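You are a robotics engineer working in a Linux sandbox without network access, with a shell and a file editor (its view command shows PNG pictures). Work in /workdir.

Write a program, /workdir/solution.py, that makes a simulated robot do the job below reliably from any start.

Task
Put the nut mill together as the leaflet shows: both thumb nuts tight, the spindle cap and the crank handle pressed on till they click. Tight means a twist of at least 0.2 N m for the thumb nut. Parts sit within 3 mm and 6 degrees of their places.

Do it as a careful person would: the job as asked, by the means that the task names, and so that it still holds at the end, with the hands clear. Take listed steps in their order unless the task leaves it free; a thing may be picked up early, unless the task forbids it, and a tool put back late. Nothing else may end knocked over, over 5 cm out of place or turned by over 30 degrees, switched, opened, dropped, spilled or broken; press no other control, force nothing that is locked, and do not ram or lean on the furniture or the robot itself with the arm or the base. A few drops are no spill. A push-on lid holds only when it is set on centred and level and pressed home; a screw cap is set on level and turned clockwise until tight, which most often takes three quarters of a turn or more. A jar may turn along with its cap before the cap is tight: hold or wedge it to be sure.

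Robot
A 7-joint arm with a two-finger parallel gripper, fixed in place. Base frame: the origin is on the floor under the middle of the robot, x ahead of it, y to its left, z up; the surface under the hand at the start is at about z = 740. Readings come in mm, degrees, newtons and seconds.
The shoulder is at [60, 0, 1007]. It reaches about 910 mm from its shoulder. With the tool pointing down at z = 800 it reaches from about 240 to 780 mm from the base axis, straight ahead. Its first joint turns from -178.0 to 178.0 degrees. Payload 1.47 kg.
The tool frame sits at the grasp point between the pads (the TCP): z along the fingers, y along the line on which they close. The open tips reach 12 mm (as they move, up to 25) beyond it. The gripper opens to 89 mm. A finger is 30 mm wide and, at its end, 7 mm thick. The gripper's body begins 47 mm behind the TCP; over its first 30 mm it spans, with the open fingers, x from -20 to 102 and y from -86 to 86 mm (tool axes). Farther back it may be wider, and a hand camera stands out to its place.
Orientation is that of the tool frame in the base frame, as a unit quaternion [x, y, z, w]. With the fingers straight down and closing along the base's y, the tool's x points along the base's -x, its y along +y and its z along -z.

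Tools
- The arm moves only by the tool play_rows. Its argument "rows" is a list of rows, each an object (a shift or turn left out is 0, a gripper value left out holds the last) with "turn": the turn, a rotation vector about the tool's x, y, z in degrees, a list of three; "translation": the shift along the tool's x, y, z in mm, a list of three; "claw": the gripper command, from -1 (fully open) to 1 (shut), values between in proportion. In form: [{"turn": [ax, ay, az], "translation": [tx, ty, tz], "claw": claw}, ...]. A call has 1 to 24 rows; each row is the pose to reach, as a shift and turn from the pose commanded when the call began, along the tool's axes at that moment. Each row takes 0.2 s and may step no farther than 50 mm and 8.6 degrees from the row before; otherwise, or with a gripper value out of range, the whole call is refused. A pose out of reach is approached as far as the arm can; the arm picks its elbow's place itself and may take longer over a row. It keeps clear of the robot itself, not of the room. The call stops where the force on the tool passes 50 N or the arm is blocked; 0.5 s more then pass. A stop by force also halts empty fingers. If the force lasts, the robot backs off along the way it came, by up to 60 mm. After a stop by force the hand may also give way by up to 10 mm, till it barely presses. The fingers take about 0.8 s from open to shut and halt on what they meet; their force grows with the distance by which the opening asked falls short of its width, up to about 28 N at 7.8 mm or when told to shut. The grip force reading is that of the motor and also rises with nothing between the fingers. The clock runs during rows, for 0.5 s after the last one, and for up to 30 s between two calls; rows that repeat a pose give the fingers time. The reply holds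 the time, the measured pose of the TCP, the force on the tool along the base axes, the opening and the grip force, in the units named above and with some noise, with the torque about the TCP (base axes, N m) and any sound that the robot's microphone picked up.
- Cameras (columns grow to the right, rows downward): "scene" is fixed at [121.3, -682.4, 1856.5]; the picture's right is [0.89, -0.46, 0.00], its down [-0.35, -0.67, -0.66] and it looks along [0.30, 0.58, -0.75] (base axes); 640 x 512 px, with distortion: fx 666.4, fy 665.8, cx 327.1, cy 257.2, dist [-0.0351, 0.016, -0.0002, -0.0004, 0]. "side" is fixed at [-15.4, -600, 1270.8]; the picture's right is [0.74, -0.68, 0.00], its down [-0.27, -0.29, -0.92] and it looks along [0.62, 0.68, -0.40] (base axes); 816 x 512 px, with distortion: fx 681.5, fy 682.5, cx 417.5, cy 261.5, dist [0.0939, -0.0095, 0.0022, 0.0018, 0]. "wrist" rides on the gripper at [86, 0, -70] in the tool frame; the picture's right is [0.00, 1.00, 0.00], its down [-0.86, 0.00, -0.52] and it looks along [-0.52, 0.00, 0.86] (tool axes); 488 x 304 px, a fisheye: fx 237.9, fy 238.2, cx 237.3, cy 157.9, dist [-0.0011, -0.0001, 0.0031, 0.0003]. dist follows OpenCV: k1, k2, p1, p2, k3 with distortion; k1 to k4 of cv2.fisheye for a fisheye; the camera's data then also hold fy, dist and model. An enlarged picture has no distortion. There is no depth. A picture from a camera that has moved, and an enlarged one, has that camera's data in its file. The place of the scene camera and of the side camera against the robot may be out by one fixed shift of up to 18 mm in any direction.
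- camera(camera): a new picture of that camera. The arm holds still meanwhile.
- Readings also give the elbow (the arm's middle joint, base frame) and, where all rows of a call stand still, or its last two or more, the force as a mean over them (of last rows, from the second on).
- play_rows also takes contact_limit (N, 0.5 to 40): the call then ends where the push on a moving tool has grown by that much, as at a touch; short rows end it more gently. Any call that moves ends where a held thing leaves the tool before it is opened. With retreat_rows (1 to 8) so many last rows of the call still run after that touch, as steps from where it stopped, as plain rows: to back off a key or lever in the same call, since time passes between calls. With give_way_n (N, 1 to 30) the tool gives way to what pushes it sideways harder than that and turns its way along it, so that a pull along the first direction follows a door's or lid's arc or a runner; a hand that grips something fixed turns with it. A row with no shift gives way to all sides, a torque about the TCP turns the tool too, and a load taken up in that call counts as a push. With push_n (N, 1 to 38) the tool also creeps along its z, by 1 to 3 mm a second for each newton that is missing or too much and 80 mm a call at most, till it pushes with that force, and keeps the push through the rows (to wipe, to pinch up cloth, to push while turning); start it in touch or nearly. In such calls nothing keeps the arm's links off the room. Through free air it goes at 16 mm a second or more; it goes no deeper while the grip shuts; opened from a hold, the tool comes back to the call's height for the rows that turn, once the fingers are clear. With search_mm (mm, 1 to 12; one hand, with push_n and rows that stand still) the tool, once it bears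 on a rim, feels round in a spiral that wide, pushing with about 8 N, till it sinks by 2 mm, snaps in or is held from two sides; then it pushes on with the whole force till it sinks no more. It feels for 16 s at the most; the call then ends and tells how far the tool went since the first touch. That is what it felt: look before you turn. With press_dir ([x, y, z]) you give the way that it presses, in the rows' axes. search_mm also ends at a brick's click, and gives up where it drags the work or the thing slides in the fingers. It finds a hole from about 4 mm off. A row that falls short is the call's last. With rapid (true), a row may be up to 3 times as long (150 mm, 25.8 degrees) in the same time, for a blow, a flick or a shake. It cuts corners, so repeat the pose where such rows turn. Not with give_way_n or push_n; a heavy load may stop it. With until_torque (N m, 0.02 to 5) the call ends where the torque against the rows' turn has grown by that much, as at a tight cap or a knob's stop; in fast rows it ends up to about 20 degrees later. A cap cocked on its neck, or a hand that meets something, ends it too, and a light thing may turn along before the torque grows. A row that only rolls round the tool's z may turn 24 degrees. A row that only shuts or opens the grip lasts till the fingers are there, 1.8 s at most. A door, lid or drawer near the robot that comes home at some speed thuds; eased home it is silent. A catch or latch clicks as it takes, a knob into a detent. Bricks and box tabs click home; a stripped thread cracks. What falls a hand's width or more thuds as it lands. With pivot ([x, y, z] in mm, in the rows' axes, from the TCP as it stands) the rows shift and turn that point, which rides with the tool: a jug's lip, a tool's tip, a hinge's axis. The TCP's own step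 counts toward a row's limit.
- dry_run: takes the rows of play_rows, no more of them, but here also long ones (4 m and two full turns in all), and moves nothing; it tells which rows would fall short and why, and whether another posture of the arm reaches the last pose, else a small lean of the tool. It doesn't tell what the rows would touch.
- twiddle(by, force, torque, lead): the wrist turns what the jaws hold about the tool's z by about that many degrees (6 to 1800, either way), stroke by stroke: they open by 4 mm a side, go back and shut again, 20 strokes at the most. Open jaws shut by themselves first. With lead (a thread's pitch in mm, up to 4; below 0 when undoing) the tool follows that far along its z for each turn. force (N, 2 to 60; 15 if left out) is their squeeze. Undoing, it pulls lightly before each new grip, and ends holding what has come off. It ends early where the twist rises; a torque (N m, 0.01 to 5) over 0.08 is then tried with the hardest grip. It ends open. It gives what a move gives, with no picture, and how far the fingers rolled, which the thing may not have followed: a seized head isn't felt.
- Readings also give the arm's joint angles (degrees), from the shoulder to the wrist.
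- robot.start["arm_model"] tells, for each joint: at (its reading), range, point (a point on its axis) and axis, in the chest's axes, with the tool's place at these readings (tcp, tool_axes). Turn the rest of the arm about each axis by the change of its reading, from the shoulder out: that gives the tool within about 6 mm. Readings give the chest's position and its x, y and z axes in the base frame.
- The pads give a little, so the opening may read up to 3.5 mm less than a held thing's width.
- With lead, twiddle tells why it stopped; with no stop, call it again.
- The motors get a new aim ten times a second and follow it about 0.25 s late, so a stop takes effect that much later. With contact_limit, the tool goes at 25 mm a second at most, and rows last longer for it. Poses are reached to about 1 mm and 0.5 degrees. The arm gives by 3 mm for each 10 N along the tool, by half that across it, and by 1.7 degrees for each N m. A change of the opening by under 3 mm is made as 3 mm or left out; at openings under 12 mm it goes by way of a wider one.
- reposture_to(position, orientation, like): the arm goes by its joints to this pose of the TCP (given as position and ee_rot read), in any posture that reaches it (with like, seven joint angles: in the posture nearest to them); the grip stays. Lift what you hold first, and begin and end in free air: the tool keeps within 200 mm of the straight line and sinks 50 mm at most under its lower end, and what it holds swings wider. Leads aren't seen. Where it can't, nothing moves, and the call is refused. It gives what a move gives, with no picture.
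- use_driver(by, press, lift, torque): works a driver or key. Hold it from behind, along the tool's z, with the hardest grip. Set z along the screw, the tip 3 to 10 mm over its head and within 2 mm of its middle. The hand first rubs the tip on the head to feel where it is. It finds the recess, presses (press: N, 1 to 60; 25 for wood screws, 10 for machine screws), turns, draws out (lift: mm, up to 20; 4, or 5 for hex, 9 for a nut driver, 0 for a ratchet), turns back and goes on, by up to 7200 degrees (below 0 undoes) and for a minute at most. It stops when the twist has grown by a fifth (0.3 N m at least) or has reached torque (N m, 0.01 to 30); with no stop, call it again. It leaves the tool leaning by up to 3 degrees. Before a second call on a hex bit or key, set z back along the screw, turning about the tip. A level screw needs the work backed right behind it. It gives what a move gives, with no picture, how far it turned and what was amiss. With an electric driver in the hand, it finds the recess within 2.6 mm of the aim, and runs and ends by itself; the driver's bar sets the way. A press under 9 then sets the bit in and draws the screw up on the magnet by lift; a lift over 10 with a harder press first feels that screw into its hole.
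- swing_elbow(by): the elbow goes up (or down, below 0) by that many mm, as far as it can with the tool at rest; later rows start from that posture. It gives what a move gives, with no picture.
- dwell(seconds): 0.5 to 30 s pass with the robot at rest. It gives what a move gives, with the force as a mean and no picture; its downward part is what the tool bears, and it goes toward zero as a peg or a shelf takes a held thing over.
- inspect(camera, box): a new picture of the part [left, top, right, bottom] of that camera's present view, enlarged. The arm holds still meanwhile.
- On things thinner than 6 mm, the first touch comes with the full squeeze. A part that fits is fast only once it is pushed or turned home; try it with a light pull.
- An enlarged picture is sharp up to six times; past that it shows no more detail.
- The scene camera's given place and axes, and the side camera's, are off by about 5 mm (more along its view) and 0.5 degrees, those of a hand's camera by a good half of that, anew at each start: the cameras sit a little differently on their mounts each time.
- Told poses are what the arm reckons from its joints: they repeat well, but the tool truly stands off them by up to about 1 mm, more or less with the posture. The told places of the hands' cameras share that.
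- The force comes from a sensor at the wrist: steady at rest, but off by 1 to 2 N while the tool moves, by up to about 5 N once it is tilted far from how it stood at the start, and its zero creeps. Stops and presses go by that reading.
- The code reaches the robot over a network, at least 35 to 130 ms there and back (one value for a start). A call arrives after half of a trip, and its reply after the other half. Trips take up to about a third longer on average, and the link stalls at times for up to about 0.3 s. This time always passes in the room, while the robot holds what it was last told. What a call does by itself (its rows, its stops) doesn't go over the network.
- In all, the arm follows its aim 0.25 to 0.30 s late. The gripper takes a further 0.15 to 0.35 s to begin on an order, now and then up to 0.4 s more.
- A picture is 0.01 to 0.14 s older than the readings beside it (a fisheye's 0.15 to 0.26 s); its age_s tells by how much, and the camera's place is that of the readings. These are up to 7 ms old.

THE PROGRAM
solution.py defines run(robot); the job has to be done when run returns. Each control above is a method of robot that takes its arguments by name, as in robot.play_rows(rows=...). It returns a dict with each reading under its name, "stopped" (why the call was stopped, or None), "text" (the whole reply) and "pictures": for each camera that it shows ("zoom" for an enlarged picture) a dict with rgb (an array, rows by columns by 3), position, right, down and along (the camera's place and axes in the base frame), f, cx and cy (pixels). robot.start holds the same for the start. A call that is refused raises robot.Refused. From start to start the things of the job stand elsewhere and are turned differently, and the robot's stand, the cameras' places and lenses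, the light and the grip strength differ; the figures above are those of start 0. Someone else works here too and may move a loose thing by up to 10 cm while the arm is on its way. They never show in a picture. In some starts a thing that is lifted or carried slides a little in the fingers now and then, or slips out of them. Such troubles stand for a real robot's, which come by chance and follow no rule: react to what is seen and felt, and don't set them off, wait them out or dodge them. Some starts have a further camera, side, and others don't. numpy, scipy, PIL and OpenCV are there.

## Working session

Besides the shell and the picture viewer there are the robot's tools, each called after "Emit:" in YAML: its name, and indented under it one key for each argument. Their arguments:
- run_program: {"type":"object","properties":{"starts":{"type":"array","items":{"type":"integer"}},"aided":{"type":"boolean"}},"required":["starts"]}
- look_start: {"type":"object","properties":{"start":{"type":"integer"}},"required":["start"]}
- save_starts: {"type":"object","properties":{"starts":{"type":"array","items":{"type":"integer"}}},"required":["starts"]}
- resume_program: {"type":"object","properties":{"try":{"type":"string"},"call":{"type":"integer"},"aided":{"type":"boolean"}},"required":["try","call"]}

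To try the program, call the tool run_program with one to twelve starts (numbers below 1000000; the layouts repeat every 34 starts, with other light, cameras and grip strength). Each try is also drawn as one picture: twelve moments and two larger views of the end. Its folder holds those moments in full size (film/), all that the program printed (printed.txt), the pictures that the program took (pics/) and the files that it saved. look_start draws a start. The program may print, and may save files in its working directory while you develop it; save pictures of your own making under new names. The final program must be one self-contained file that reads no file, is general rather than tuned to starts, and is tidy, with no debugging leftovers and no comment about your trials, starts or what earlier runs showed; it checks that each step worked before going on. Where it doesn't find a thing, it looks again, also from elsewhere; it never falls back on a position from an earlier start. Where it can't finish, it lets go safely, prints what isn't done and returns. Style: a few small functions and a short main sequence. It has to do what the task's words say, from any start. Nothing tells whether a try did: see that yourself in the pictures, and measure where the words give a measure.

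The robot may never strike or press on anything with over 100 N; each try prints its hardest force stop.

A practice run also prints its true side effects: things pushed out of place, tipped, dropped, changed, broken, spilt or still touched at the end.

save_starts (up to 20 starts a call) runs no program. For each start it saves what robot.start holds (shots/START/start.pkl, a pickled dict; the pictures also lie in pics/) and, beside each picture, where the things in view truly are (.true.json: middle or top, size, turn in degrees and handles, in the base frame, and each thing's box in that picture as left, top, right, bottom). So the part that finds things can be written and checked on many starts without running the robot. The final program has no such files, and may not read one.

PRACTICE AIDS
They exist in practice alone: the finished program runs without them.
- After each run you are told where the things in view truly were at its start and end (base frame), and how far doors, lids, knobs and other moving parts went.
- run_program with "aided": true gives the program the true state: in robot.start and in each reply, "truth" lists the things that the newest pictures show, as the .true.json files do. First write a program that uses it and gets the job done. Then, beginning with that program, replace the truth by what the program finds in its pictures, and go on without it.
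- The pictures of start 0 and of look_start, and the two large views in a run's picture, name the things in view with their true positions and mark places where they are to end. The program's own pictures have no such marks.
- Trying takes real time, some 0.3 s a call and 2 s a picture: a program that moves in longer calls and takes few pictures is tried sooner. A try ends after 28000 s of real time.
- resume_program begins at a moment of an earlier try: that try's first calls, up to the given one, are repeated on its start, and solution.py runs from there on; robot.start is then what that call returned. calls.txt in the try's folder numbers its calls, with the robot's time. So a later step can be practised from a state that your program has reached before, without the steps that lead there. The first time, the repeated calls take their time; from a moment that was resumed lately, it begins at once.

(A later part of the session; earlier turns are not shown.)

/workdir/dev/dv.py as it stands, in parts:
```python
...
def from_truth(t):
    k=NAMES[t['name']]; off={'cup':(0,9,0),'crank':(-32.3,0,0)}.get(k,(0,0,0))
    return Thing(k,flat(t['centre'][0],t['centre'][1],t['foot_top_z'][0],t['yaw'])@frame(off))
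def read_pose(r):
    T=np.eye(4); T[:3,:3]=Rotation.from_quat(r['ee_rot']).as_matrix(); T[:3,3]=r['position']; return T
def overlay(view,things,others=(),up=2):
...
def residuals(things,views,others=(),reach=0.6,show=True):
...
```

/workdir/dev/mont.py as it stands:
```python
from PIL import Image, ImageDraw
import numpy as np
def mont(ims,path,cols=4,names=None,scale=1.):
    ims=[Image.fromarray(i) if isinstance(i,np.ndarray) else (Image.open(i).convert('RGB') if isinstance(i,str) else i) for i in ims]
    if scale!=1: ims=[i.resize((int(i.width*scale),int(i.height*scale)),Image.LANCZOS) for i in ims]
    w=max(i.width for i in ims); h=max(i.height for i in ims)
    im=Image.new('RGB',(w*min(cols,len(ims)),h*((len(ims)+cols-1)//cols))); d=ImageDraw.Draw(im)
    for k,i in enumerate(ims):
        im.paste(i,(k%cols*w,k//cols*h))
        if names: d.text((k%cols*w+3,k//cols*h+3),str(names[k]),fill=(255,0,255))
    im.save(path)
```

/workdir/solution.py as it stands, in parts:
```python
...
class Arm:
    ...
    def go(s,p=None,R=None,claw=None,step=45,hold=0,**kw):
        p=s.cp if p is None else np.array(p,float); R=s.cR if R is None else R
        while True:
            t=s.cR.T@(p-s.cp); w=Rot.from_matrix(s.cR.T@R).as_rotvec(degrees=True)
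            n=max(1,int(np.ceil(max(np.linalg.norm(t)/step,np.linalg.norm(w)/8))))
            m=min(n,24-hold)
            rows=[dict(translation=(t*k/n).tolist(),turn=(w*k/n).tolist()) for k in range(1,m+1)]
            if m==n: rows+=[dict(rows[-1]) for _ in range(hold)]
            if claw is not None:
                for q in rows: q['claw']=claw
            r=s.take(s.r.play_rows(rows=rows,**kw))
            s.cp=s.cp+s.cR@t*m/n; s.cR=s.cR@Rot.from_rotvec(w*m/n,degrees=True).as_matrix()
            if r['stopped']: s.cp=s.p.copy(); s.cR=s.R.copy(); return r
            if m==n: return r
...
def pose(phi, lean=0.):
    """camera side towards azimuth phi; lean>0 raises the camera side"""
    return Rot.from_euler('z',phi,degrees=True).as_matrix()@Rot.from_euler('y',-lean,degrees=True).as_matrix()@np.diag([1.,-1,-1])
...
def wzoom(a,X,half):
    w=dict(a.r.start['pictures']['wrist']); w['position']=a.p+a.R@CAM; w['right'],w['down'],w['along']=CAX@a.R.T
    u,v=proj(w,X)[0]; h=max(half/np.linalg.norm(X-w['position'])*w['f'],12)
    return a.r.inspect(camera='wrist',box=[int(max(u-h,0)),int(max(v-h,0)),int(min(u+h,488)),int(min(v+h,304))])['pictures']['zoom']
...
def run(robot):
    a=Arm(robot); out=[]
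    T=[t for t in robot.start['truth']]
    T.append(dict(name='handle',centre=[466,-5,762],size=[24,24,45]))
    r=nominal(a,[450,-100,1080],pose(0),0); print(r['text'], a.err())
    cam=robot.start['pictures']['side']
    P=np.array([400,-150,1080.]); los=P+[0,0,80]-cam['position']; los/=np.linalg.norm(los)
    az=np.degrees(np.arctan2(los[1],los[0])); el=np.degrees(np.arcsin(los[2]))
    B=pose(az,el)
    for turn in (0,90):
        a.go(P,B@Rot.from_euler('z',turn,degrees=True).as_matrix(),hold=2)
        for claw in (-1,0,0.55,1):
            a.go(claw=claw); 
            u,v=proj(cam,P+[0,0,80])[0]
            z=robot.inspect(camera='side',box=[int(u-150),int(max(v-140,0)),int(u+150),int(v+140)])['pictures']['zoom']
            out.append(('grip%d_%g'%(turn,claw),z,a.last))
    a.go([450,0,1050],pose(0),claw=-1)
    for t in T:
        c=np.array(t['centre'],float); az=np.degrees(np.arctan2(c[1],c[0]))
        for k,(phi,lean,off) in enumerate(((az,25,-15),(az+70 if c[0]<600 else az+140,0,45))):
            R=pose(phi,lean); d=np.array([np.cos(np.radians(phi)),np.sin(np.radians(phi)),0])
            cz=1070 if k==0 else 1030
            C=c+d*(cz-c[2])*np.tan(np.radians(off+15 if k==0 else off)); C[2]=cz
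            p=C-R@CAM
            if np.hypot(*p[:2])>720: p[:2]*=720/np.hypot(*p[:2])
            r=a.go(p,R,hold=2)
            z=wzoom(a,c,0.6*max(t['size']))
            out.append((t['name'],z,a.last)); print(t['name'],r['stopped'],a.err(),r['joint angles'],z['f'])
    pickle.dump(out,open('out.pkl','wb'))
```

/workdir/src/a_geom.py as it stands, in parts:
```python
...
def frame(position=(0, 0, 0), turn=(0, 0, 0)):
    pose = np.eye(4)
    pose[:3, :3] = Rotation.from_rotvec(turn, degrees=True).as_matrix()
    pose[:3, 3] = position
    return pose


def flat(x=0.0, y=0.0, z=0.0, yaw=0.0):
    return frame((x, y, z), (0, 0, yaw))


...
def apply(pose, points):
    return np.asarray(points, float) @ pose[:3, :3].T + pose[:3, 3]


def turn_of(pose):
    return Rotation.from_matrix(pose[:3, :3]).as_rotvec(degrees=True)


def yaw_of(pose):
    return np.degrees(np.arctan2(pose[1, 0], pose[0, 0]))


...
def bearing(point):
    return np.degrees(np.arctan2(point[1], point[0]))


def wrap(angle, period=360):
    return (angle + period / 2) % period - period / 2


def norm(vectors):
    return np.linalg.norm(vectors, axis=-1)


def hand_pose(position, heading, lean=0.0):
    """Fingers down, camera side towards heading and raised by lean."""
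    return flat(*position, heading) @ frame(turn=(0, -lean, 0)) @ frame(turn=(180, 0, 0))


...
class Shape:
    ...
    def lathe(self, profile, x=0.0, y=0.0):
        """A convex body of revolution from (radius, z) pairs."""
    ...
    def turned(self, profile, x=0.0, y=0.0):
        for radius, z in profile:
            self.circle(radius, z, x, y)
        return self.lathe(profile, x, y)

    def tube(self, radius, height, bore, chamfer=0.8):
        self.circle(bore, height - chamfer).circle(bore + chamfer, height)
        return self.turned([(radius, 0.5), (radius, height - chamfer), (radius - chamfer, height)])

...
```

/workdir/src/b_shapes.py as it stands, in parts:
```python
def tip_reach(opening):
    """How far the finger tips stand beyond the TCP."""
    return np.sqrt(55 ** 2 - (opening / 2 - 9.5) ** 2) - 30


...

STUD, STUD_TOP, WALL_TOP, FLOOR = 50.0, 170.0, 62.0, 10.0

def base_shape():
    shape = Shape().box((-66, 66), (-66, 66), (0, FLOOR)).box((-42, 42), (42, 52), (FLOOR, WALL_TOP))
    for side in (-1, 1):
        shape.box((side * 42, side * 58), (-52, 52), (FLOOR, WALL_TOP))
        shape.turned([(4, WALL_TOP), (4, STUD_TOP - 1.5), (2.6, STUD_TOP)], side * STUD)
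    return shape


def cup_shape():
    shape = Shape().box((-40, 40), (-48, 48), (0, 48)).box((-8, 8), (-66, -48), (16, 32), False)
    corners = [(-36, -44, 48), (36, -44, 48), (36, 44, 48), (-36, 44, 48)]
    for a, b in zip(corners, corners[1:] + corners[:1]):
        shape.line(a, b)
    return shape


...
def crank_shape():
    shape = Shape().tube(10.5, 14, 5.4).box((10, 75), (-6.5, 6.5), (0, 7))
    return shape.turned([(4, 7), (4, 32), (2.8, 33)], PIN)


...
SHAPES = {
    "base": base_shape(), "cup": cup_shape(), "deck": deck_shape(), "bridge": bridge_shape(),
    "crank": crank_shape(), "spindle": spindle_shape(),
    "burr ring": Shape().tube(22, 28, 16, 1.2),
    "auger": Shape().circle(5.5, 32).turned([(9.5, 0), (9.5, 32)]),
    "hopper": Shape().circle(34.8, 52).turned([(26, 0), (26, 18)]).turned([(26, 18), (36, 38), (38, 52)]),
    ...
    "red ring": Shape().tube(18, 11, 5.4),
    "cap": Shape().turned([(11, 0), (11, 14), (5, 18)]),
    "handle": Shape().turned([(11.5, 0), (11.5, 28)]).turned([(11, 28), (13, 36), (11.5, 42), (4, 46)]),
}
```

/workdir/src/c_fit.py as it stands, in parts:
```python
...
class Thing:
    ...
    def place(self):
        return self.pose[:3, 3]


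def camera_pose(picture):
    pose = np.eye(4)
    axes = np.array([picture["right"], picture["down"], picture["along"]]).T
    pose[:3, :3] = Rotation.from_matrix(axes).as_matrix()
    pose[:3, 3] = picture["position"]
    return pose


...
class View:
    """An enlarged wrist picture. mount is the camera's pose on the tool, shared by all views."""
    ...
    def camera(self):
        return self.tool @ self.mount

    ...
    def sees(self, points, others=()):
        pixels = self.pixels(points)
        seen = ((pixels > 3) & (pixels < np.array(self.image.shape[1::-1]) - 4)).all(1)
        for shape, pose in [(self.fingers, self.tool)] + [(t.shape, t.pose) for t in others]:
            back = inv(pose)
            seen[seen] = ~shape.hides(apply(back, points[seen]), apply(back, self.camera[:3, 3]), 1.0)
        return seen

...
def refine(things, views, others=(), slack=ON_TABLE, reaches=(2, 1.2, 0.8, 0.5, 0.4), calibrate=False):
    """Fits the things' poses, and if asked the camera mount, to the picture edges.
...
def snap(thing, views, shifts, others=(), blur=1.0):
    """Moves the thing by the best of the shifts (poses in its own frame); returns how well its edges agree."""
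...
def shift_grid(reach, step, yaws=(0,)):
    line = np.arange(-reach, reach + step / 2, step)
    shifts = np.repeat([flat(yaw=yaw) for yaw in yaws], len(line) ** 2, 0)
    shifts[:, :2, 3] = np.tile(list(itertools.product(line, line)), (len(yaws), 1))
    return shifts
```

View /tmp/a.png

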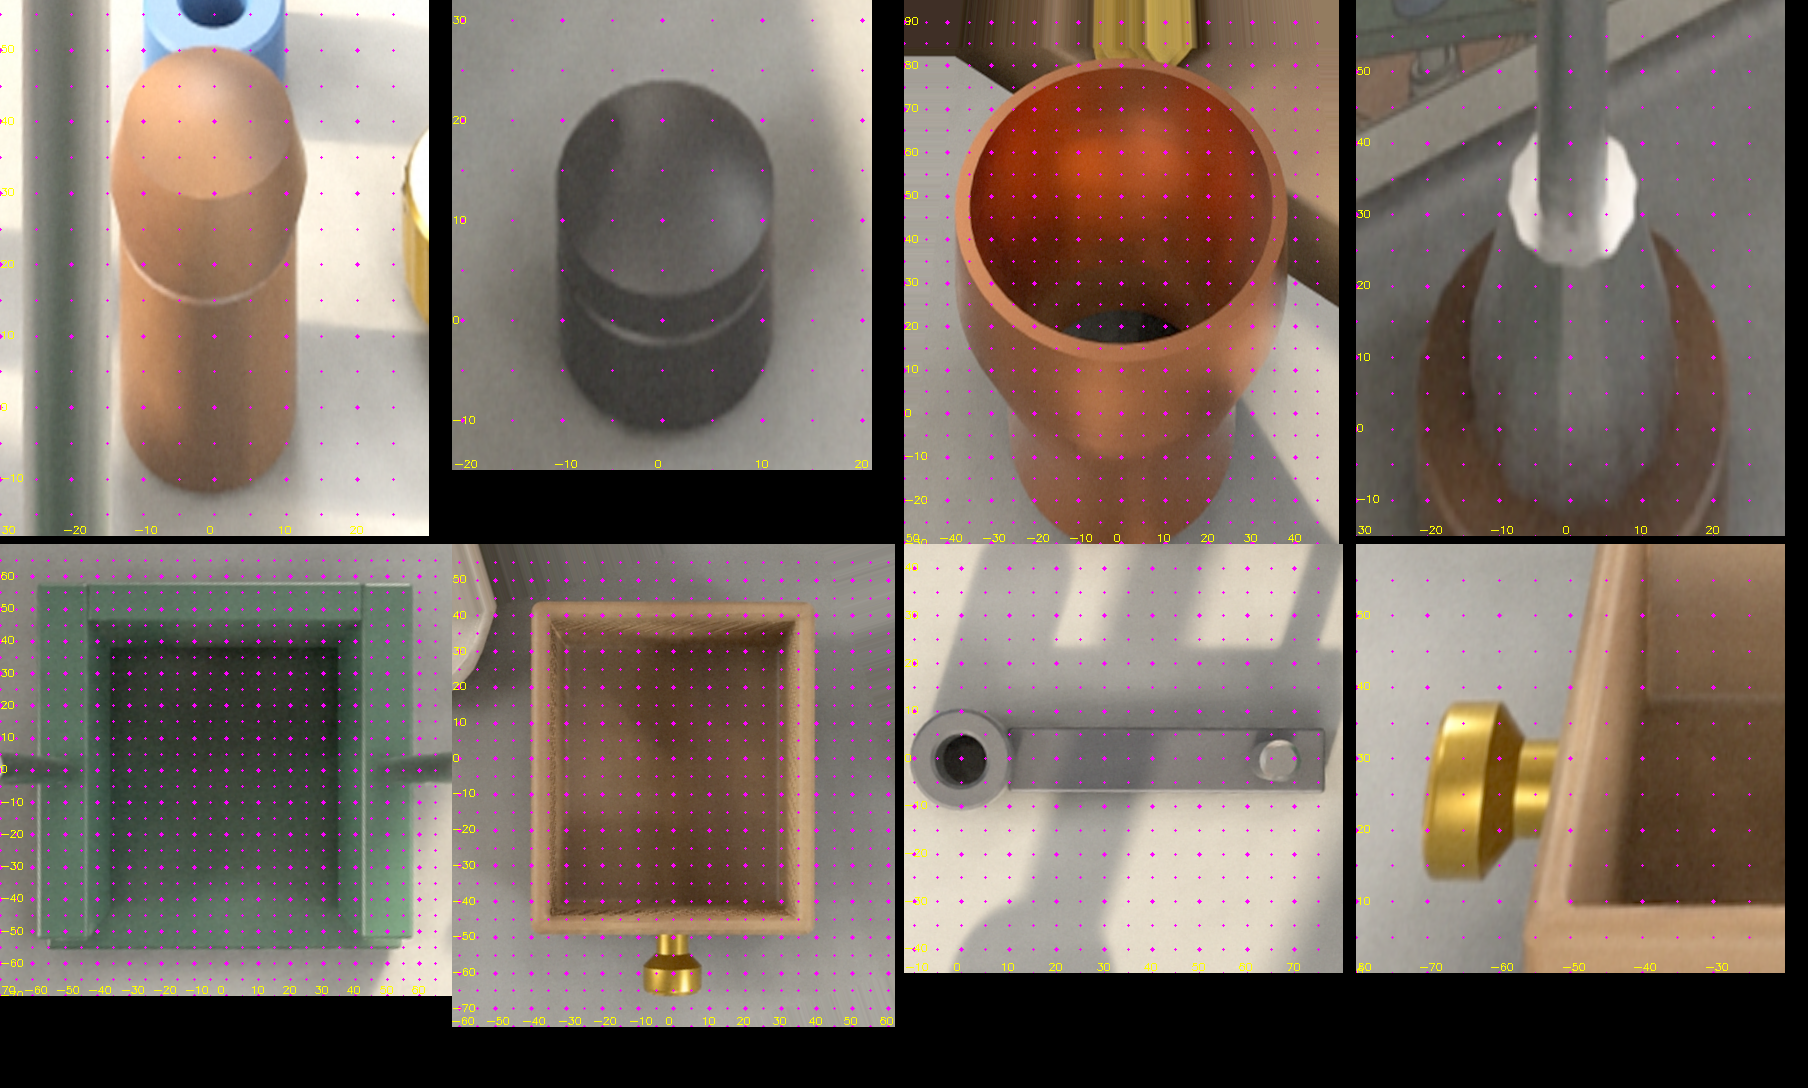

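```bash
cd /workdir; df -h . /tmp | cat; python3 - <<'E'
import re
s=open('src/b_shapes.py').read()
s=s.replace("STUD, STUD_TOP, WALL_TOP, FLOOR = 50.0, 170.0, 62.0, 10.0","STUD, STUD_TOP, WALL_TOP, FLOOR = 50.0, 170.0, 64.0, 10.0")
s=s.replace(".box((-42, 42), (42, 52), (FLOOR, WALL_TOP))",".box((-42, 42), (47, 57), (FLOOR, WALL_TOP))").replace("(side * 42, side * 58), (-52, 52)","(side * 42, side * 58), (-52, 57)")
s=s.replace("(-40, 40), (-48, 48), (0, 48)).box((-8, 8), (-66, -48)","(-40, 40), (-46, 46), (0, 48)).box((-9, 9), (-68, -46)").replace("-44, 48","-42, 48").replace(" 44, 48"," 42, 48")
s=s.replace("tube(10.5, 14, 5.4).box((10, 75)","tube(10.5, 15, 5.4).box((10, 76)").replace("[(4, 7), (4, 32), (2.8, 33)]","[(3.6, 7), (3.6, 32), (2.6, 33)]")
s=s.replace("turned([(11.5, 0), (11.5, 28)]).turned([(11, 28), (13, 36), (11.5, 42), (4, 46)])","turned([(12.3, 0), (12.3, 26.5)]).turned([(11.5, 27), (13.5, 33), (11.5, 40)]).lathe([(11.5, 40), (4, 43)])")
s=s.replace("turned([(11, 0), (11, 14), (5, 18)])","turned([(11, 0), (11, 13.5)]).lathe([(11, 13.5), (3, 18)])")
open('src/b_shapes.py','w').write(s)
E
sed -i "s/'cup':(0,9,0)/'cup':(0,11,0)/; s/-32.3,0,0/-32.75,0,0/" dev/dv.py
cat > src/d_hand.py <<'E'
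# ---------------------------------------------------------------- the arm

class Hand:
    """Moves the tool to poses in the base frame and takes pictures with the wrist camera."""

    def __init__(self, robot):
        self.robot, self.sounds = robot, ""
        self.read(robot.start)
        self.aim = self.pose
        self.lens = robot.start["pictures"]["wrist"]
        self.told_mount = inv(self.pose) @ camera_pose(self.lens)
        self.mount = self.told_mount.copy()

    def read(self, reply):
        self.reply = reply
        self.pose = frame(reply["position"], Rotation.from_quat(reply["ee_rot"]).as_rotvec(degrees=True))
        self.opening, self.joints = reply["gripper_width"], reply["joint angles"]
        self.force = np.array(reply.get("mean force", reply["contact_force"]))
        return reply["stopped"]

    def follow(self, poses, opening=None, **options):
        """Plays the poses as rows; returns why the arm stopped, if it did."""
        for first in range(0, len(poses), 24):
            steps = inv(self.aim) @ np.array(poses[first:first + 24])
            rows = [{"translation": s[:3, 3].tolist(), "turn": turn_of(s).tolist()} for s in steps]
            if opening is not None:
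                rows[0]["claw"] = float(np.clip(1 - opening / 44.5, -1, 1))
            stopped = self.read(self.robot.play_rows(rows=rows, **options))
            self.aim = self.pose if stopped else self.aim @ steps[-1]
            if stopped:
                return stopped
        return None

    def line(self, goal, step=30, opening=None, **options):
        shift, turn = goal[:3, 3] - self.aim[:3, 3], turn_of(inv(self.aim) @ goal)
        n = int(max(norm(shift) / step, norm(turn) / 8)) + 1
        poses = [frame(shift * k / n) @ self.aim @ frame(turn=turn * k / n) for k in range(1, n + 1)]
        return self.follow(poses, opening, **options)

    def swing(self, goal, opening=None):
        """Goes round the arm's column, and keeps the wrist off the end of its travel."""
        start, end = polar(self.aim), polar(goal)
        start[3] += 360 * round((-self.joints[6] - start[3]) / 360)
        change = abs(end - start)
        n = int(max(np.hypot(norm(change[1:3]), np.radians(change[0]) * max(start[1], end[1])) / 40,
                    norm([abs((end - start)[[0, 3]].sum()), change[4]]) / 8)) + 1
        poses = [hand_pose(apply(flat(yaw=azimuth), (radius, 0, z)), azimuth + roll, lean)
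                 for azimuth, radius, z, roll, lean in np.linspace(start, end, n + 1)[1:]]
        return self.follow(poses + [goal], opening)

    def set_opening(self, opening):
        return self.follow([self.aim], opening)

    def untwist(self, goal):
        """Takes the goal pose in the arm's plain posture, elbow up."""
        azimuth, _, _, roll, _ = polar(goal)
        self.read(self.robot.reposture_to(position=goal[:3, 3].tolist(), like=[azimuth, -5, 0, 105, 0, 70, -roll],
                                          orientation=Rotation.from_matrix(goal[:3, :3]).as_quat().tolist()))
        self.aim = goal

    def picture(self, box):
        picture = self.robot.inspect(camera="wrist", box=[int(v) for v in box])["pictures"]["zoom"]
        return View(picture, camera_pose(picture) @ inv(self.told_mount), self.mount, self.opening)

    def look(self, points, margin=8):
        """An enlarged picture of the points and margin mm around them."""
        local = apply(inv(self.pose @ self.mount), points)
        off_axis = norm(local[:, :2]) + 1e-9
        pixels = local[:, :2] * (np.arctan2(off_axis, local[:, 2]) / off_axis * self.lens["f"])[:, None]
        pixels += self.lens["cx"], self.lens["cy"]
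        pad = max(margin * self.lens["f"] / norm(local).min(), 12)
        size = np.array(self.lens["rgb"].shape[1::-1])
        return self.picture([*np.clip(pixels.min(0) - pad, 0, size - 40), *np.clip(pixels.max(0) + pad, 40, size)])


def polar(pose):
    """Azimuth, radius, height, roll against the arm's plane and lean of a tool pose."""
    azimuth, heading = bearing(pose[:3, 3]), bearing(pose[:3, 1]) + 90
    return np.array([azimuth, norm(pose[:2, 3]), pose[2, 3], wrap(heading - azimuth), np.degrees(np.arcsin(pose[2, 0]))])


def survey_views(hand):
    views = []
    for k, azimuth in enumerate((39, 13, -13, -39)):
        for radius, lean in ((380, 0), (480, 10), (600, 20), (720, 30))[::(-1) ** k]:
            hand.swing(hand_pose(apply(flat(yaw=azimuth), (radius, 0, TABLE + 280 - lean / 2)), azimuth, lean))
            hand.follow([hand.aim])
            views += [hand.picture((60, 0, 245, 185)), hand.picture((230, 0, 415, 185))]
    return views


E
cat > dev/build.sh <<'E'
#!/bin/bash
# build.sh main.py -> solution.py
cd /workdir; cat src/[a-y]_*.py "$@" > solution.py
E
chmod +x dev/build.sh
cat > dev/m_survey.py <<'E'
import pickle
np.set_printoptions(precision=2, suppress=True, linewidth=200)
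def run(robot):
    h=Hand(robot)
    h.untwist(hand_pose((420,0,1060),0)); print(h.joints)
    v=survey_views(h); print(h.joints, [round(x.focal) for x in v[:2]])
    T=[t for t in robot.start['truth'] if t['name']=='nut mill base']
    if T:
        t=T[0]; B=flat(*t['centre'][:2],TABLE,t['yaw']); az=bearing(t['centre'])
        for roll in (-135,-45,45,135):
            h.swing(hand_pose(apply(flat(*t['centre'][:2],0,az+roll),(30,0,TABLE+230)),az+roll,0)); h.follow([h.aim])
            h.look(apply(B,SHAPES['base'].skin)); print(h.joints)
        for w in (89,30):
            h.set_opening(w); h.follow([h.aim])
            for s in ((-1,1) if w>50 else (0,)): h.look(apply(h.pose,[(x,s*w/2,z) for x in(-16,16) for z in (tip_reach(w),tip_reach(w)-40)]),8 if s else 20)
            print(h.opening)
E
dev/build.sh dev/m_survey.py
```

```text
Filesystem      Size  Used Avail Use% Mounted on
/dev/vda        252G  1.6G   80G   2% /
/dev/vda        252G  1.6G   80G   2% /
```

Emit:
run_program:
  starts: [0,8]
  aided: true

```text
start 0: the program ran to its end; ended at 70 s after 84 calls; force stops 0; side effects: none; picture: runs/006_start0/film.png
truly, at the start (base frame, mm): nut mill base middle [516.0, 129.0, 825.0], turned -91.0 degrees; meal cup middle [450.0, 320.0, 764.0], turned -72.0 degrees; mill deck middle [675.0, 301.0, 750.0], turned -90.0 degrees; burr ring middle [389.0, 82.0, 754.0], turned -139.0 degrees; burr spindle middle [718.0, 194.0, 813.0], turned -88.0 degrees; feed auger middle [547.0, -166.0, 756.0], turned -84.0 degrees; copper hopper middle [736.0, -177.0, 766.0], turned -127.0 degrees; spacer sleeve middle [658.0, -84.0, 777.0], turned -66.0 degrees; spacer sleeve middle [726.0, -26.0, 777.0], turned -116.0 degrees; mill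 bridge middle [673.0, 80.0, 744.0], turned -85.0 degrees; blue thrust collar middle [452.0, -71.0, 746.0], turned 178.0 degrees; red setting ring middle [602.0, -61.0, 745.0], turned 143.0 degrees; mill crank middle [530.0, -25.0, 756.0], turned 83.0 degrees; thumb nut middle [424.0, -23.0, 747.0], turned 171.0 degrees; thumb nut middle [385.0, 150.0, 747.0], turned 12.0 degrees; spindle cap middle [673.0, -25.0, 749.0], turned 26.0 degrees
truly, at the end (base frame, mm): nut mill base middle [516.0, 129.0, 825.0], turned -91.0 degrees; meal cup middle [450.0, 320.0, 764.0], turned -72.0 degrees; mill deck middle [675.0, 301.0, 750.0], turned -90.0 degrees; burr ring middle [389.0, 82.0, 754.0], turned -139.0 degrees; burr spindle middle [718.0, 194.0, 813.0], turned -88.0 degrees; feed auger middle [547.0, -166.0, 756.0], turned -84.0 degrees; copper hopper middle [736.0, -177.0, 766.0], turned -127.0 degrees; spacer sleeve middle [658.0, -84.0, 777.0], turned -66.0 degrees; spacer sleeve middle [726.0, -26.0, 777.0], turned -116.0 degrees; mill bridge middle [673.0, 80.0, 744.0], turned -85.0 degrees; blue thrust collar middle [452.0, -71.0, 746.0], turned 178.0 degrees; red setting ring middle [602.0, -61.0, 745.0], turned 143.0 degrees; mill crank middle [530.0, -25.0, 756.0], turned 83.0 degrees; thumb nut middle [424.0, -23.0, 747.0], turned 171.0 degrees; thumb nut middle [385.0, 150.0, 747.0], turned 12.0 degrees; spindle cap middle [673.0, -25.0, 749.0], turned 26.0 degrees
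[0.7, -23.3, -0.6, 124.4, -0.3, 78.8, 0.3]
[-31.6, -28.4, -11.3, 134.4, -5.7, 73.8, -0.9] [410, 409]
[-20.0, -3.8, 32.4, 120.0, 2.3, 63.2, 132.2]
[-17.7, 5.7, 32.2, 110.7, -3.4, 64.7, 46.9]
[-17.5, 6.3, 37.2, 110.3, -4.4, 64.8, -37.4]
[-18.0, -3.5, 35.9, 119.7, 2.3, 63.2, -132.3]
88.9
30.1

start 8: the program ran to its end; ended at 69 s after 84 calls; force stops 0; side effects: none; picture: runs/006_start8/film.png
truly, at the start (base frame, mm): nut mill base middle [564.0, -27.0, 825.0], turned -141.0 degrees; meal cup middle [720.0, 20.0, 764.0], turned 29.0 degrees; mill deck middle [847.0, -137.0, 750.0], turned -133.0 degrees; burr ring middle [561.0, -372.0, 754.0], turned 1.0 degrees; burr spindle middle [746.0, -322.0, 813.0], turned -121.0 degrees; feed auger middle [544.0, -172.0, 756.0], turned 172.0 degrees; copper hopper middle [537.0, -495.0, 766.0], turned 3.0 degrees; spacer sleeve middle [721.0, -385.0, 777.0], turned -132.0 degrees; spacer sleeve middle [690.0, -292.0, 777.0], turned -151.0 degrees; mill bridge middle [599.0, -245.0, 744.0], turned -103.0 degrees; blue thrust collar middle [375.0, -209.0, 746.0], turned 112.0 degrees; red setting ring middle [610.0, -429.0, 745.0], turned 24.0 degrees; mill crank middle [414.0, -414.0, 756.0], turned 108.0 degrees; thumb nut middle [445.0, -179.0, 747.0], turned -26.0 degrees; thumb nut middle [477.0, -234.0, 747.0], turned -116.0 degrees; spindle cap middle [720.0, -122.0, 749.0], turned -22.0 degrees
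truly, at the end (base frame, mm): nut mill base middle [564.0, -27.0, 825.0], turned -141.0 degrees; meal cup middle [720.0, 20.0, 764.0], turned 29.0 degrees; mill deck middle [847.0, -137.0, 750.0], turned -133.0 degrees; burr ring middle [561.0, -372.0, 754.0], turned 1.0 degrees; burr spindle middle [746.0, -322.0, 813.0], turned -121.0 degrees; feed auger middle [544.0, -172.0, 756.0], turned 172.0 degrees; copper hopper middle [537.0, -495.0, 766.0], turned 3.0 degrees; spacer sleeve middle [721.0, -385.0, 777.0], turned -132.0 degrees; spacer sleeve middle [690.0, -292.0, 777.0], turned -151.0 degrees; mill bridge middle [599.0, -245.0, 744.0], turned -103.0 degrees; blue thrust collar middle [375.0, -209.0, 746.0], turned 112.0 degrees; red setting ring middle [610.0, -429.0, 745.0], turned 24.0 degrees; mill crank middle [414.0, -414.0, 756.0], turned 108.0 degrees; thumb nut middle [445.0, -179.0, 747.0], turned -26.0 degrees; thumb nut middle [477.0, -234.0, 747.0], turned -116.0 degrees; spindle cap middle [720.0, -122.0, 749.0], turned -22.0 degrees
[1.4, -23.0, -1.0, 124.2, -0.6, 78.9, 0.4]
[-31.7, -28.6, -11.3, 134.5, -5.6, 73.6, -0.9] [410, 409]
[-24.4, 2.8, 19.2, 113.4, -1.1, 63.9, 132.8]
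[-25.7, 11.6, 22.3, 103.1, -4.9, 66.3, 45.9]
[-32.3, 12.6, 34.6, 103.4, -7.9, 66.3, -37.4]
[-39.1, 3.4, 39.3, 113.3, -2.5, 64.1, -130.8]
88.8
29.6
```

```bash
cd /workdir; ls runs; cd dev; python3 - <<'E'
from dv import *
d=sorted(glob.glob('/workdir/runs/*start8'))[-1]
f=sorted(glob.glob(d+'/pics/*zoom.png')); print(len(f)); print(open(f[0][:-3]+'json').read())
mont(f,'/tmp/a.png',8,None,0.45)
E
```

```text
001_start0
003_start0
004_start0
005_start0
006_start0
006_start8
39
{"position": [363.6, 293.6, 1090.0], "right": [0.6267, -0.7793, 0.0026], "down": [-0.6687, -0.536, 0.5154], "along": [-0.4002, -0.3247, -0.857], "f": 410.1, "cx": 472.1, "cy": 424.9, "age_s": 0.221}
```

View /tmp/a.png

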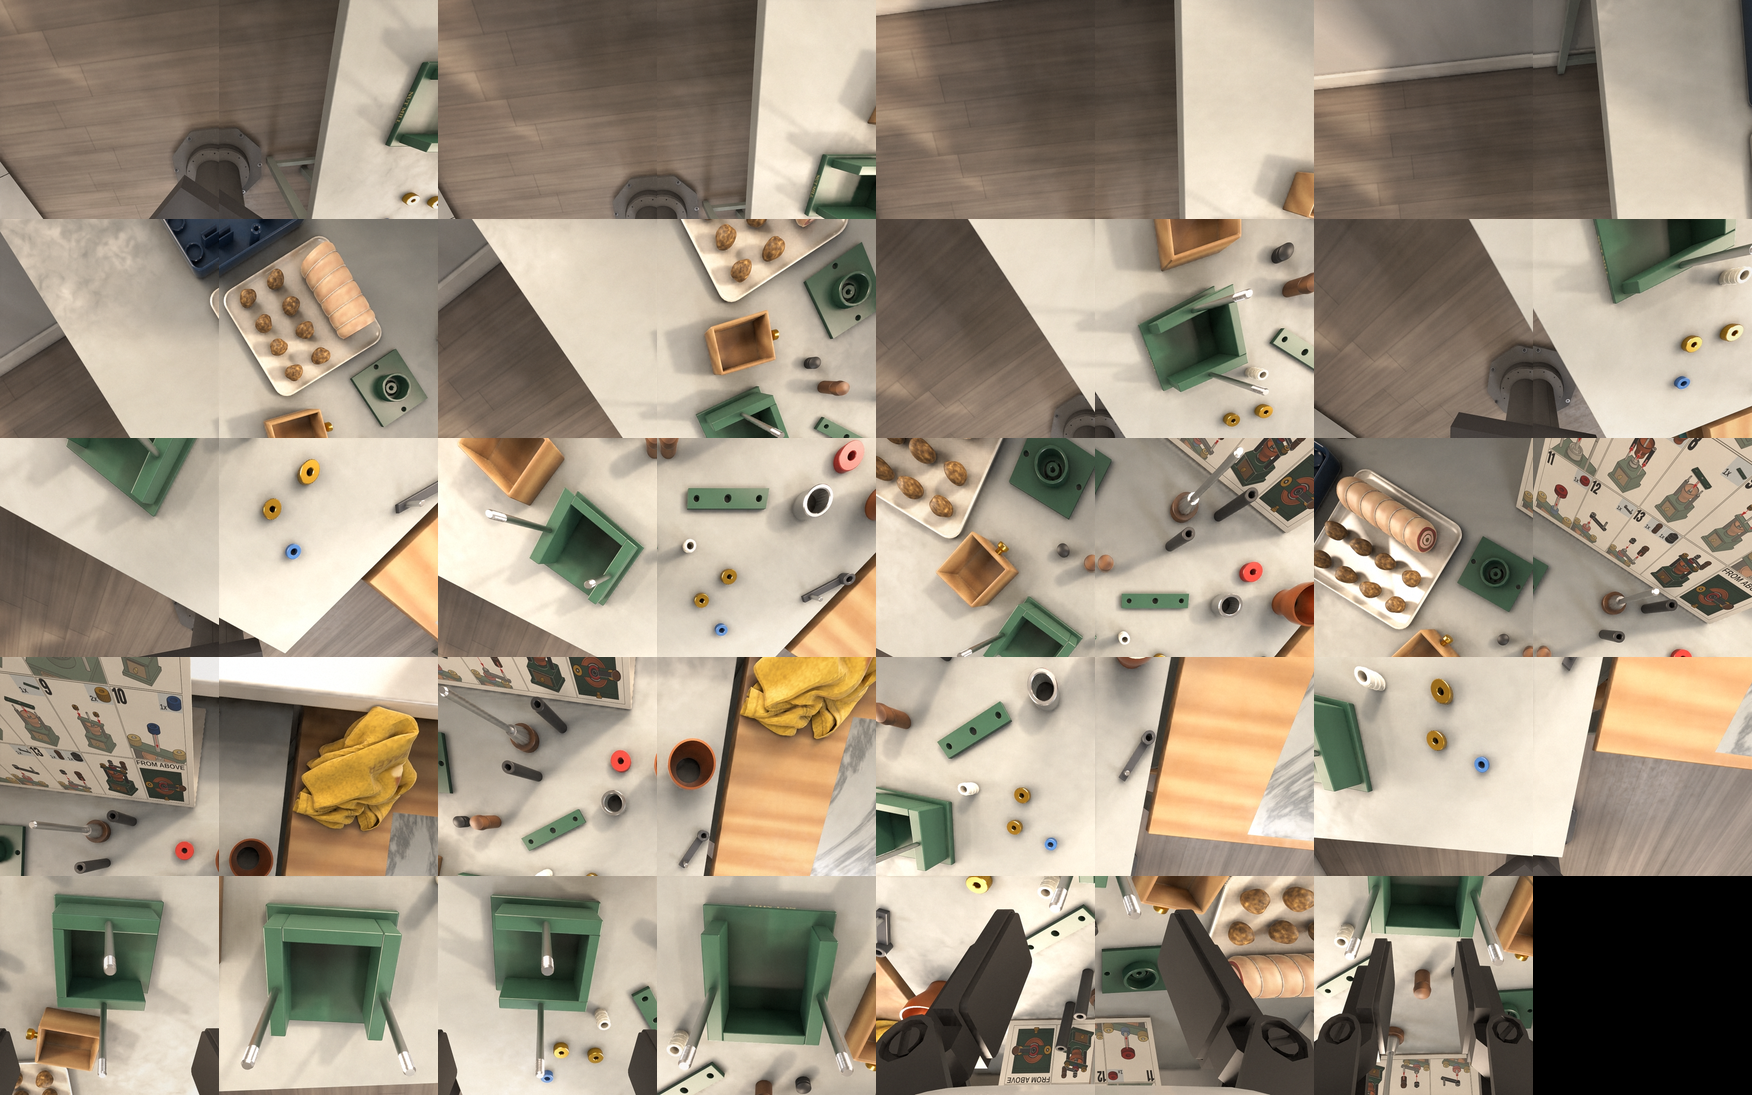

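```bash
cd /workdir; cat >> dev/dv.py <<'E'
def truth(n):
    seen={}
    for f in glob.glob(f'/workdir/shots/{n%34}/pics/*.true.json'):
        for t in json.load(open(f))['things']: seen[(t['name'],tuple(t['centre']))]=t
    return [from_truth(t) for t in seen.values()]
def load(d,ids=None):
    import re
    n=int(re.search(r'start(\d+)',d).group(1))
    s=pickle.load(open(f'/workdir/shots/{n}/start.pkl','rb'))
    told=inv(read_pose(s))@camera_pose(s['pictures']['wrist']); mount=told.copy(); V=[]
    for k,f in enumerate(sorted(glob.glob(d+'/pics/*zoom.png'))):
        if ids is not None and k not in ids: V.append(None); continue
        p=json.load(open(f[:-3]+'json')); p['rgb']=np.array(Image.open(f).convert('RGB'))
        V.append(View(p,camera_pose(p)@inv(told),mount,89))
    return n,told,mount,V
def calib(b,V,T=()):
    for v in V: pass
    snap(b,V,shift_grid(6,1,(-2,0,2)),T,blur=2)
    return refine([b],V,T,calibrate=True,reaches=(6,5,4,3,2,2,1.2,1.2,.8,.5,.5))
E
cat > dev/meas3.py <<'E'
from dv import *
for d in sorted(glob.glob('/workdir/runs/006*')):
    n,told,mount,V=load(d,range(32,39)); T=truth(n); b=[t for t in T if t.kind=='base'][0]; p0=b.place.copy()
    print(calib(b,V[32:36],T),b.place-p0,yaw_of(b.pose),mount[:3,3],told[:3,3],turn_of(inv(told)@mount))
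    for v in V[32:36]:
        t=Thing('base',b.pose.copy()); refine([t],[v],T,reaches=(1,.6,.4)); print('  ',t.place-b.place,yaw_of(t.pose)-yaw_of(b.pose))
    if n==8: residuals([b],V[32:36],T,1.2)
E
python3 dev/meas3.py | sed 's/\.0\b//g; s/(.base., //'
```

```text
0.83703274 [ 2.17 -1.41  0.  ] -90.33608865930428 [ 83.68  -4.71 -70.63] [ 84.9   -1.73 -69.7 ] [ 0.31  0.12 -0.32]
   [0. 0. 0.] 0
   [0. 0. 0.] 0
   [0. 0. 0.] 0
   [0. 0. 0.] 0
0.83316016 [1.85 0.23 0.  ] -141.18137766956028 [ 83.09   1.29 -68.47] [ 84.8    0.47 -69.7 ] [-0.    0.11  0.16]
   [0. 0. 0.] 0
   [0. 0. 0.] 0
   [0. 0. 0.] 0
   [0. 0. 0.] 0
('line', (-66, -66, 10), (-66, 66, 10))) n 70 w 0.97 dr -0.03 dz -0.05 mad 0.06
('line', (-66, -66, 10), (66, -66, 10))) n 192 w 0.98 dr -0.22 dz 0.67 mad 0.13
('line', (-66, 66, 10), (66, 66, 10))) n 65 w 0.96 dr -0.09 dz 1.11 mad 0.06
('line', (66, -66, 0), (66, 66, 0))) n 52 w 0.96 dr 0.34 dz -0.02 mad 0.08
('line', (66, -66, 10), (66, 66, 10))) n 72 w 0.96 dr -0.22 dz 0.44 mad 0.06
('line', (-42, 47, 10), (-42, 47, 64))) n 43 w 0.98 dr 0.21 dz 0.00 mad 0.26
('line', (-42, 47, 10), (42, 47, 10))) n 87 w 0.86 dr -0.53 dz -0.13 mad 0.07
('line', (-42, 47, 64), (-42, 57, 64))) n 16 w 0.94 dr -0.01 dz 0.23 mad 0.23
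('line', (-42, 47, 64), (42, 47, 64))) n 132 w 0.99 dr -0.77 dz 0.94 mad 0.06
('line', (-42, 57, 10), (-42, 57, 64))) n 46 w 0.95 dr 0.37 dz -0.00 mad 0.04
('line', (-42, 57, 64), (42, 57, 64))) n 132 w 0.98 dr 0.14 dz 0.63 mad 0.10
('line', (42, 47, 64), (42, 57, 64))) n 16 w 0.95 dr -0.32 dz 0.31 mad 0.04
('line', (42, 57, 10), (42, 57, 64))) n 46 w 0.99 dr 0.45 dz 0.00 mad 0.02
('line', (-42, -52, 10), (-42, -52, 64))) n 64 w 0.92 dr 0.18 dz 0.00 mad 0.28
('line', (-42, -52, 10), (-42, 57, 10))) n 111 w 0.81 dr 0.46 dz 0.72 mad 0.14
('line', (-42, -52, 64), (-42, 57, 64))) n 168 w 0.96 dr 0.27 dz -0.26 mad 0.20
('line', (-42, -52, 64), (-58, -52, 64))) n 24 w 0.95 dr -0.21 dz 0.38 mad 0.23
('line', (-42, 57, 64), (-58, 57, 64))) n 24 w 0.96 dr -0.14 dz 0.54 mad 0.09
('line', (-58, -52, 64), (-58, 57, 64))) n 151 w 0.97 dr -0.09 dz -0.05 mad 0.12
('line', (-58, 57, 10), (-58, 57, 64))) n 43 w 0.89 dr 0.38 dz -0.00 mad 0.11
('circle', 4, 64, -50, 0)) n 48 w 0.85 dr -0.50 dz 0.26 mad 0.20
('circle', 4, 168.5, -50, 0)) n 79 w 0.86 dr 0.02 dz -0.02 mad 0.30
('circle', 2.6, 170, -50, 0)) n 80 w 0.79 dr 0.34 dz -0.03 mad 0.35
('line', (42, -52, 64), (42, 57, 64))) n 169 w 0.98 dr 0.25 dz -0.33 mad 0.12
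('line', (42, -52, 64), (58, -52, 64))) n 24 w 0.99 dr 0.13 dz -0.22 mad 0.34
('line', (42, 57, 64), (58, 57, 64))) n 24 w 0.97 dr -0.17 dz 0.09 mad 0.08
('line', (58, -52, 10), (58, -52, 64))) n 43 w 0.92 dr -0.45 dz 0.00 mad 0.07
('line', (58, -52, 10), (58, 57, 10))) n 43 w 0.96 dr -0.13 dz 0.01 mad 0.07
('line', (58, -52, 64), (58, 57, 64))) n 151 w 0.97 dr -0.19 dz 0.21 mad 0.13
('line', (58, 57, 10), (58, 57, 64))) n 43 w 0.94 dr 0.47 dz -0.00 mad 0.35
('circle', 4, 64, 50, 0)) n 48 w 0.87 dr -0.27 dz 0.86 mad 0.15
('circle', 4, 168.5, 50, 0)) n 79 w 0.87 dr 0.05 dz -0.18 mad 0.33
('circle', 2.6, 170, 50, 0)) n 80 w 0.78 dr 0.38 dz -0.09 mad 0.29
('cone', -50, 0, 4, 64, 4, 168.5)) n 240 w 0.95 dr -0.29 dz -0.00 mad 0.35
('cone', 50, 0, 4, 64, 4, 168.5)) n 240 w 0.95 dr -0.27 dz 0.00 mad 0.24
('line', (-66, 66, 0), (66, 66, 0))) n 52 w 0.89 dr 0.20 dz -0.01 mad 0.08
('line', (-42, 57, 10), (42, 57, 10))) n 33 w 0.99 dr 0.83 dz -0.07 mad 0.02
('line', (42, 47, 10), (42, 47, 64))) n 43 w 0.92 dr 0.22 dz 0.00 mad 0.14
('line', (-58, -52, 10), (-58, -52, 64))) n 43 w 0.96 dr -0.17 dz -0.00 mad 0.14
('line', (42, -52, 10), (42, -52, 64))) n 63 w 0.88 dr 0.45 dz -0.00 mad 0.20
('line', (42, -52, 10), (42, 57, 10))) n 112 w 0.94 dr 0.23 dz 1.13 mad 0.07
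('line', (-66, -66, 0), (-66, 66, 0))) n 52 w 0.86 dr -0.08 dz 0.01 mad 0.65
('line', (-58, -52, 10), (-58, 57, 10))) n 43 w 0.99 dr -0.03 dz 0.00 mad 0.04
('line', (-66, -66, 0), (66, -66, 0))) n 52 w 0.95 dr -0.17 dz 0.01 mad 0.85
```

```bash
cd /workdir; python3 - <<'E'
s=open('src/b_shapes.py').read()
s=s.replace("(-42, 42), (47, 57)","(-42, 42), (46.6, 57.3)").replace("(-52, 57)","(-52, 57.3)").replace("(2.6, STUD_TOP)","(2.9, STUD_TOP)").replace("(4, STUD_TOP - 1.5)","(3.9, STUD_TOP - 1.4)").replace("[(4, WALL_TOP)","[(3.9, WALL_TOP)")
open('src/b_shapes.py','w').write(s)
E
cat > dev/meas3.py <<'E'
from dv import *
for d in sorted(glob.glob('/workdir/runs/006*')):
    n,told,mount,V=load(d,range(0,39)); T=truth(n); b=[t for t in T if t.kind=='base'][0]; p0=b.place.copy(); O=[t for t in T if t is not b]
    print(calib(b,V[32:36],T),b.place-p0,yaw_of(b.pose),mount[:3,3],told[:3,3],turn_of(inv(told)@mount))
    for v in V[32:36]:
        t=Thing('base',b.pose.copy()); refine([t],[v],O,reaches=(1,.6,.4)); print('  ',t.place-b.place,round(yaw_of(t.pose)-yaw_of(b.pose),2),end='')
        refine([t],[v],O,slack=(9,9,9,3,3,3),reaches=(1,.6,.4)); print('  ',t.place-b.place,t.pose[:3,2]*57.3)
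    print(refine([b],V[32:36],T,slack=(9,9,1e-3,3,3,3),calibrate=True,reaches=(1,1,.6,.5,.4)),b.place-p0,b.pose[:3,2]*57.3,mount[:3,3],turn_of(inv(told)@mount))
    for t in O:
        p=t.place.copy(); U=[v for v in V[:32] if v.sees(t.place[None])[0]]
        snap(t,U,shift_grid(4,1),T,blur=1.5); q=refine([t],U,T); print(t.kind,len(U),t.place-p,round(q,2),end='; ')
    print()
E
python3 dev/meas3.py
```

```text
0.8515675 [ 2.15 -1.4   0.  ] -90.2264275779644 [ 83.66  -5.   -70.66] [ 84.9   -1.73 -69.7 ] [ 0.33  0.2  -0.42]
   [ 0.12 -0.   -0.  ] 0.01   [ 0.23  0.12 -0.32] [-0.03 -0.01 57.3 ]
   [ 0.01 -0.1   0.  ] 0.02   [ 0.15 -0.23  0.32] [-0.14  0.06 57.3 ]
   [-0.24  0.   -0.  ] 0.08   [-0.23 -0.19 -0.84] [-0.1  -0.02 57.3 ]
   [0.05 0.09 0.  ] -0.02   [0.05 0.1  0.22] [-0.07  0.03 57.3 ]
0.8599793 [ 2.19 -1.39 -0.  ] [-0.07  0.01 57.3 ] [ 83.66  -6.03 -70.69] [ 0.33  0.47 -0.82]
cup 5 [-2.43 -2.67 -0.  ] 0.6; deck 5 [ 4.1   0.19 -0.  ] 0.6; burr ring 9 [ 1.31 -1.25 -0.  ] 0.56; spindle 5 [ 1.1  -0.66 -0.  ] 0.6; auger 6 [2.51 1.85 0.  ] 0.47; hopper 7 [ 2.15 -1.36 -0.  ] 0.49; sleeve 6 [3.88 1.59 0.  ] 0.4; sleeve 5 [ 3.52  4.19 -0.  ] 0.6; bridge 6 [ 2.42  1.48 -0.  ] 0.5; collar 7 [ 4.3  -0.06 -0.  ] 0.47; red ring 6 [ 1.49 -0.22  0.  ] 0.44; crank 8 [ 3.51  0.79 -0.  ] 0.44; nut 6 [ 2.99 -1.1  -0.  ] 0.48; nut 6 [ 2.45 -0.58 -0.  ] 0.45; cap 5 [ 1.15 -0.64 -0.  ] 0.51; 
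0.87027323 [1.84 0.25 0.  ] -141.04433490502643 [ 83.11   1.   -68.55] [ 84.8    0.47 -69.7 ] [0.   0.19 0.04]
   [ 0.  0. -0.] -0.06   [ 0.13 -0.   -0.31] [-0.03  0.06 57.3 ]
   [ 0.01 -0.08  0.  ] 0.05   [ 0.12 -0.26 -0.04] [-0.12  0.15 57.3 ]
   [-0.02  0.05 -0.  ] 0.03   [-0.01 -0.04 -0.14] [-0.03  0.04 57.3 ]
   [ 0.05 -0.03  0.  ] -0.05   [ 0.27 -0.26  0.1 ] [-0.19  0.22 57.3 ]
0.87502545 [1.99 0.09 0.  ] [-0.11  0.11 57.3 ] [ 83.06   1.22 -68.61] [0.02 0.13 0.14]
cup 6 [ 2.92  0.27 -0.  ] 0.77; deck 4 [ 2.95  0.79 -0.  ] 0.84; burr ring 4 [ 2.4  -0.17 -0.  ] 0.76; spindle 4 [ 2.55 -0.23  0.  ] 0.76; auger 6 [ 2.14  0.3  -0.  ] 0.68; hopper 3 [ 2.76  0.5  -0.  ] 0.77; sleeve 4 [2.74 0.39 0.  ] 0.88; sleeve 4 [3.48 0.44 0.  ] 0.91; bridge 5 [ 2.28 -0.31 -0.  ] 0.91; collar 5 [ 2.29  0.15 -0.  ] 0.86; red ring 4 [ 3.1  -0.17  0.  ] 0.88; crank 3 [ 2.49 -0.15  0.  ] 0.76; nut 7 [ 2.31  0.75 -0.  ] 0.83; nut 7 [ 2.56  0.07 -0.  ] 0.83; cap 5 [ 3.07 -0.03 -0.  ] 0.91; 
```

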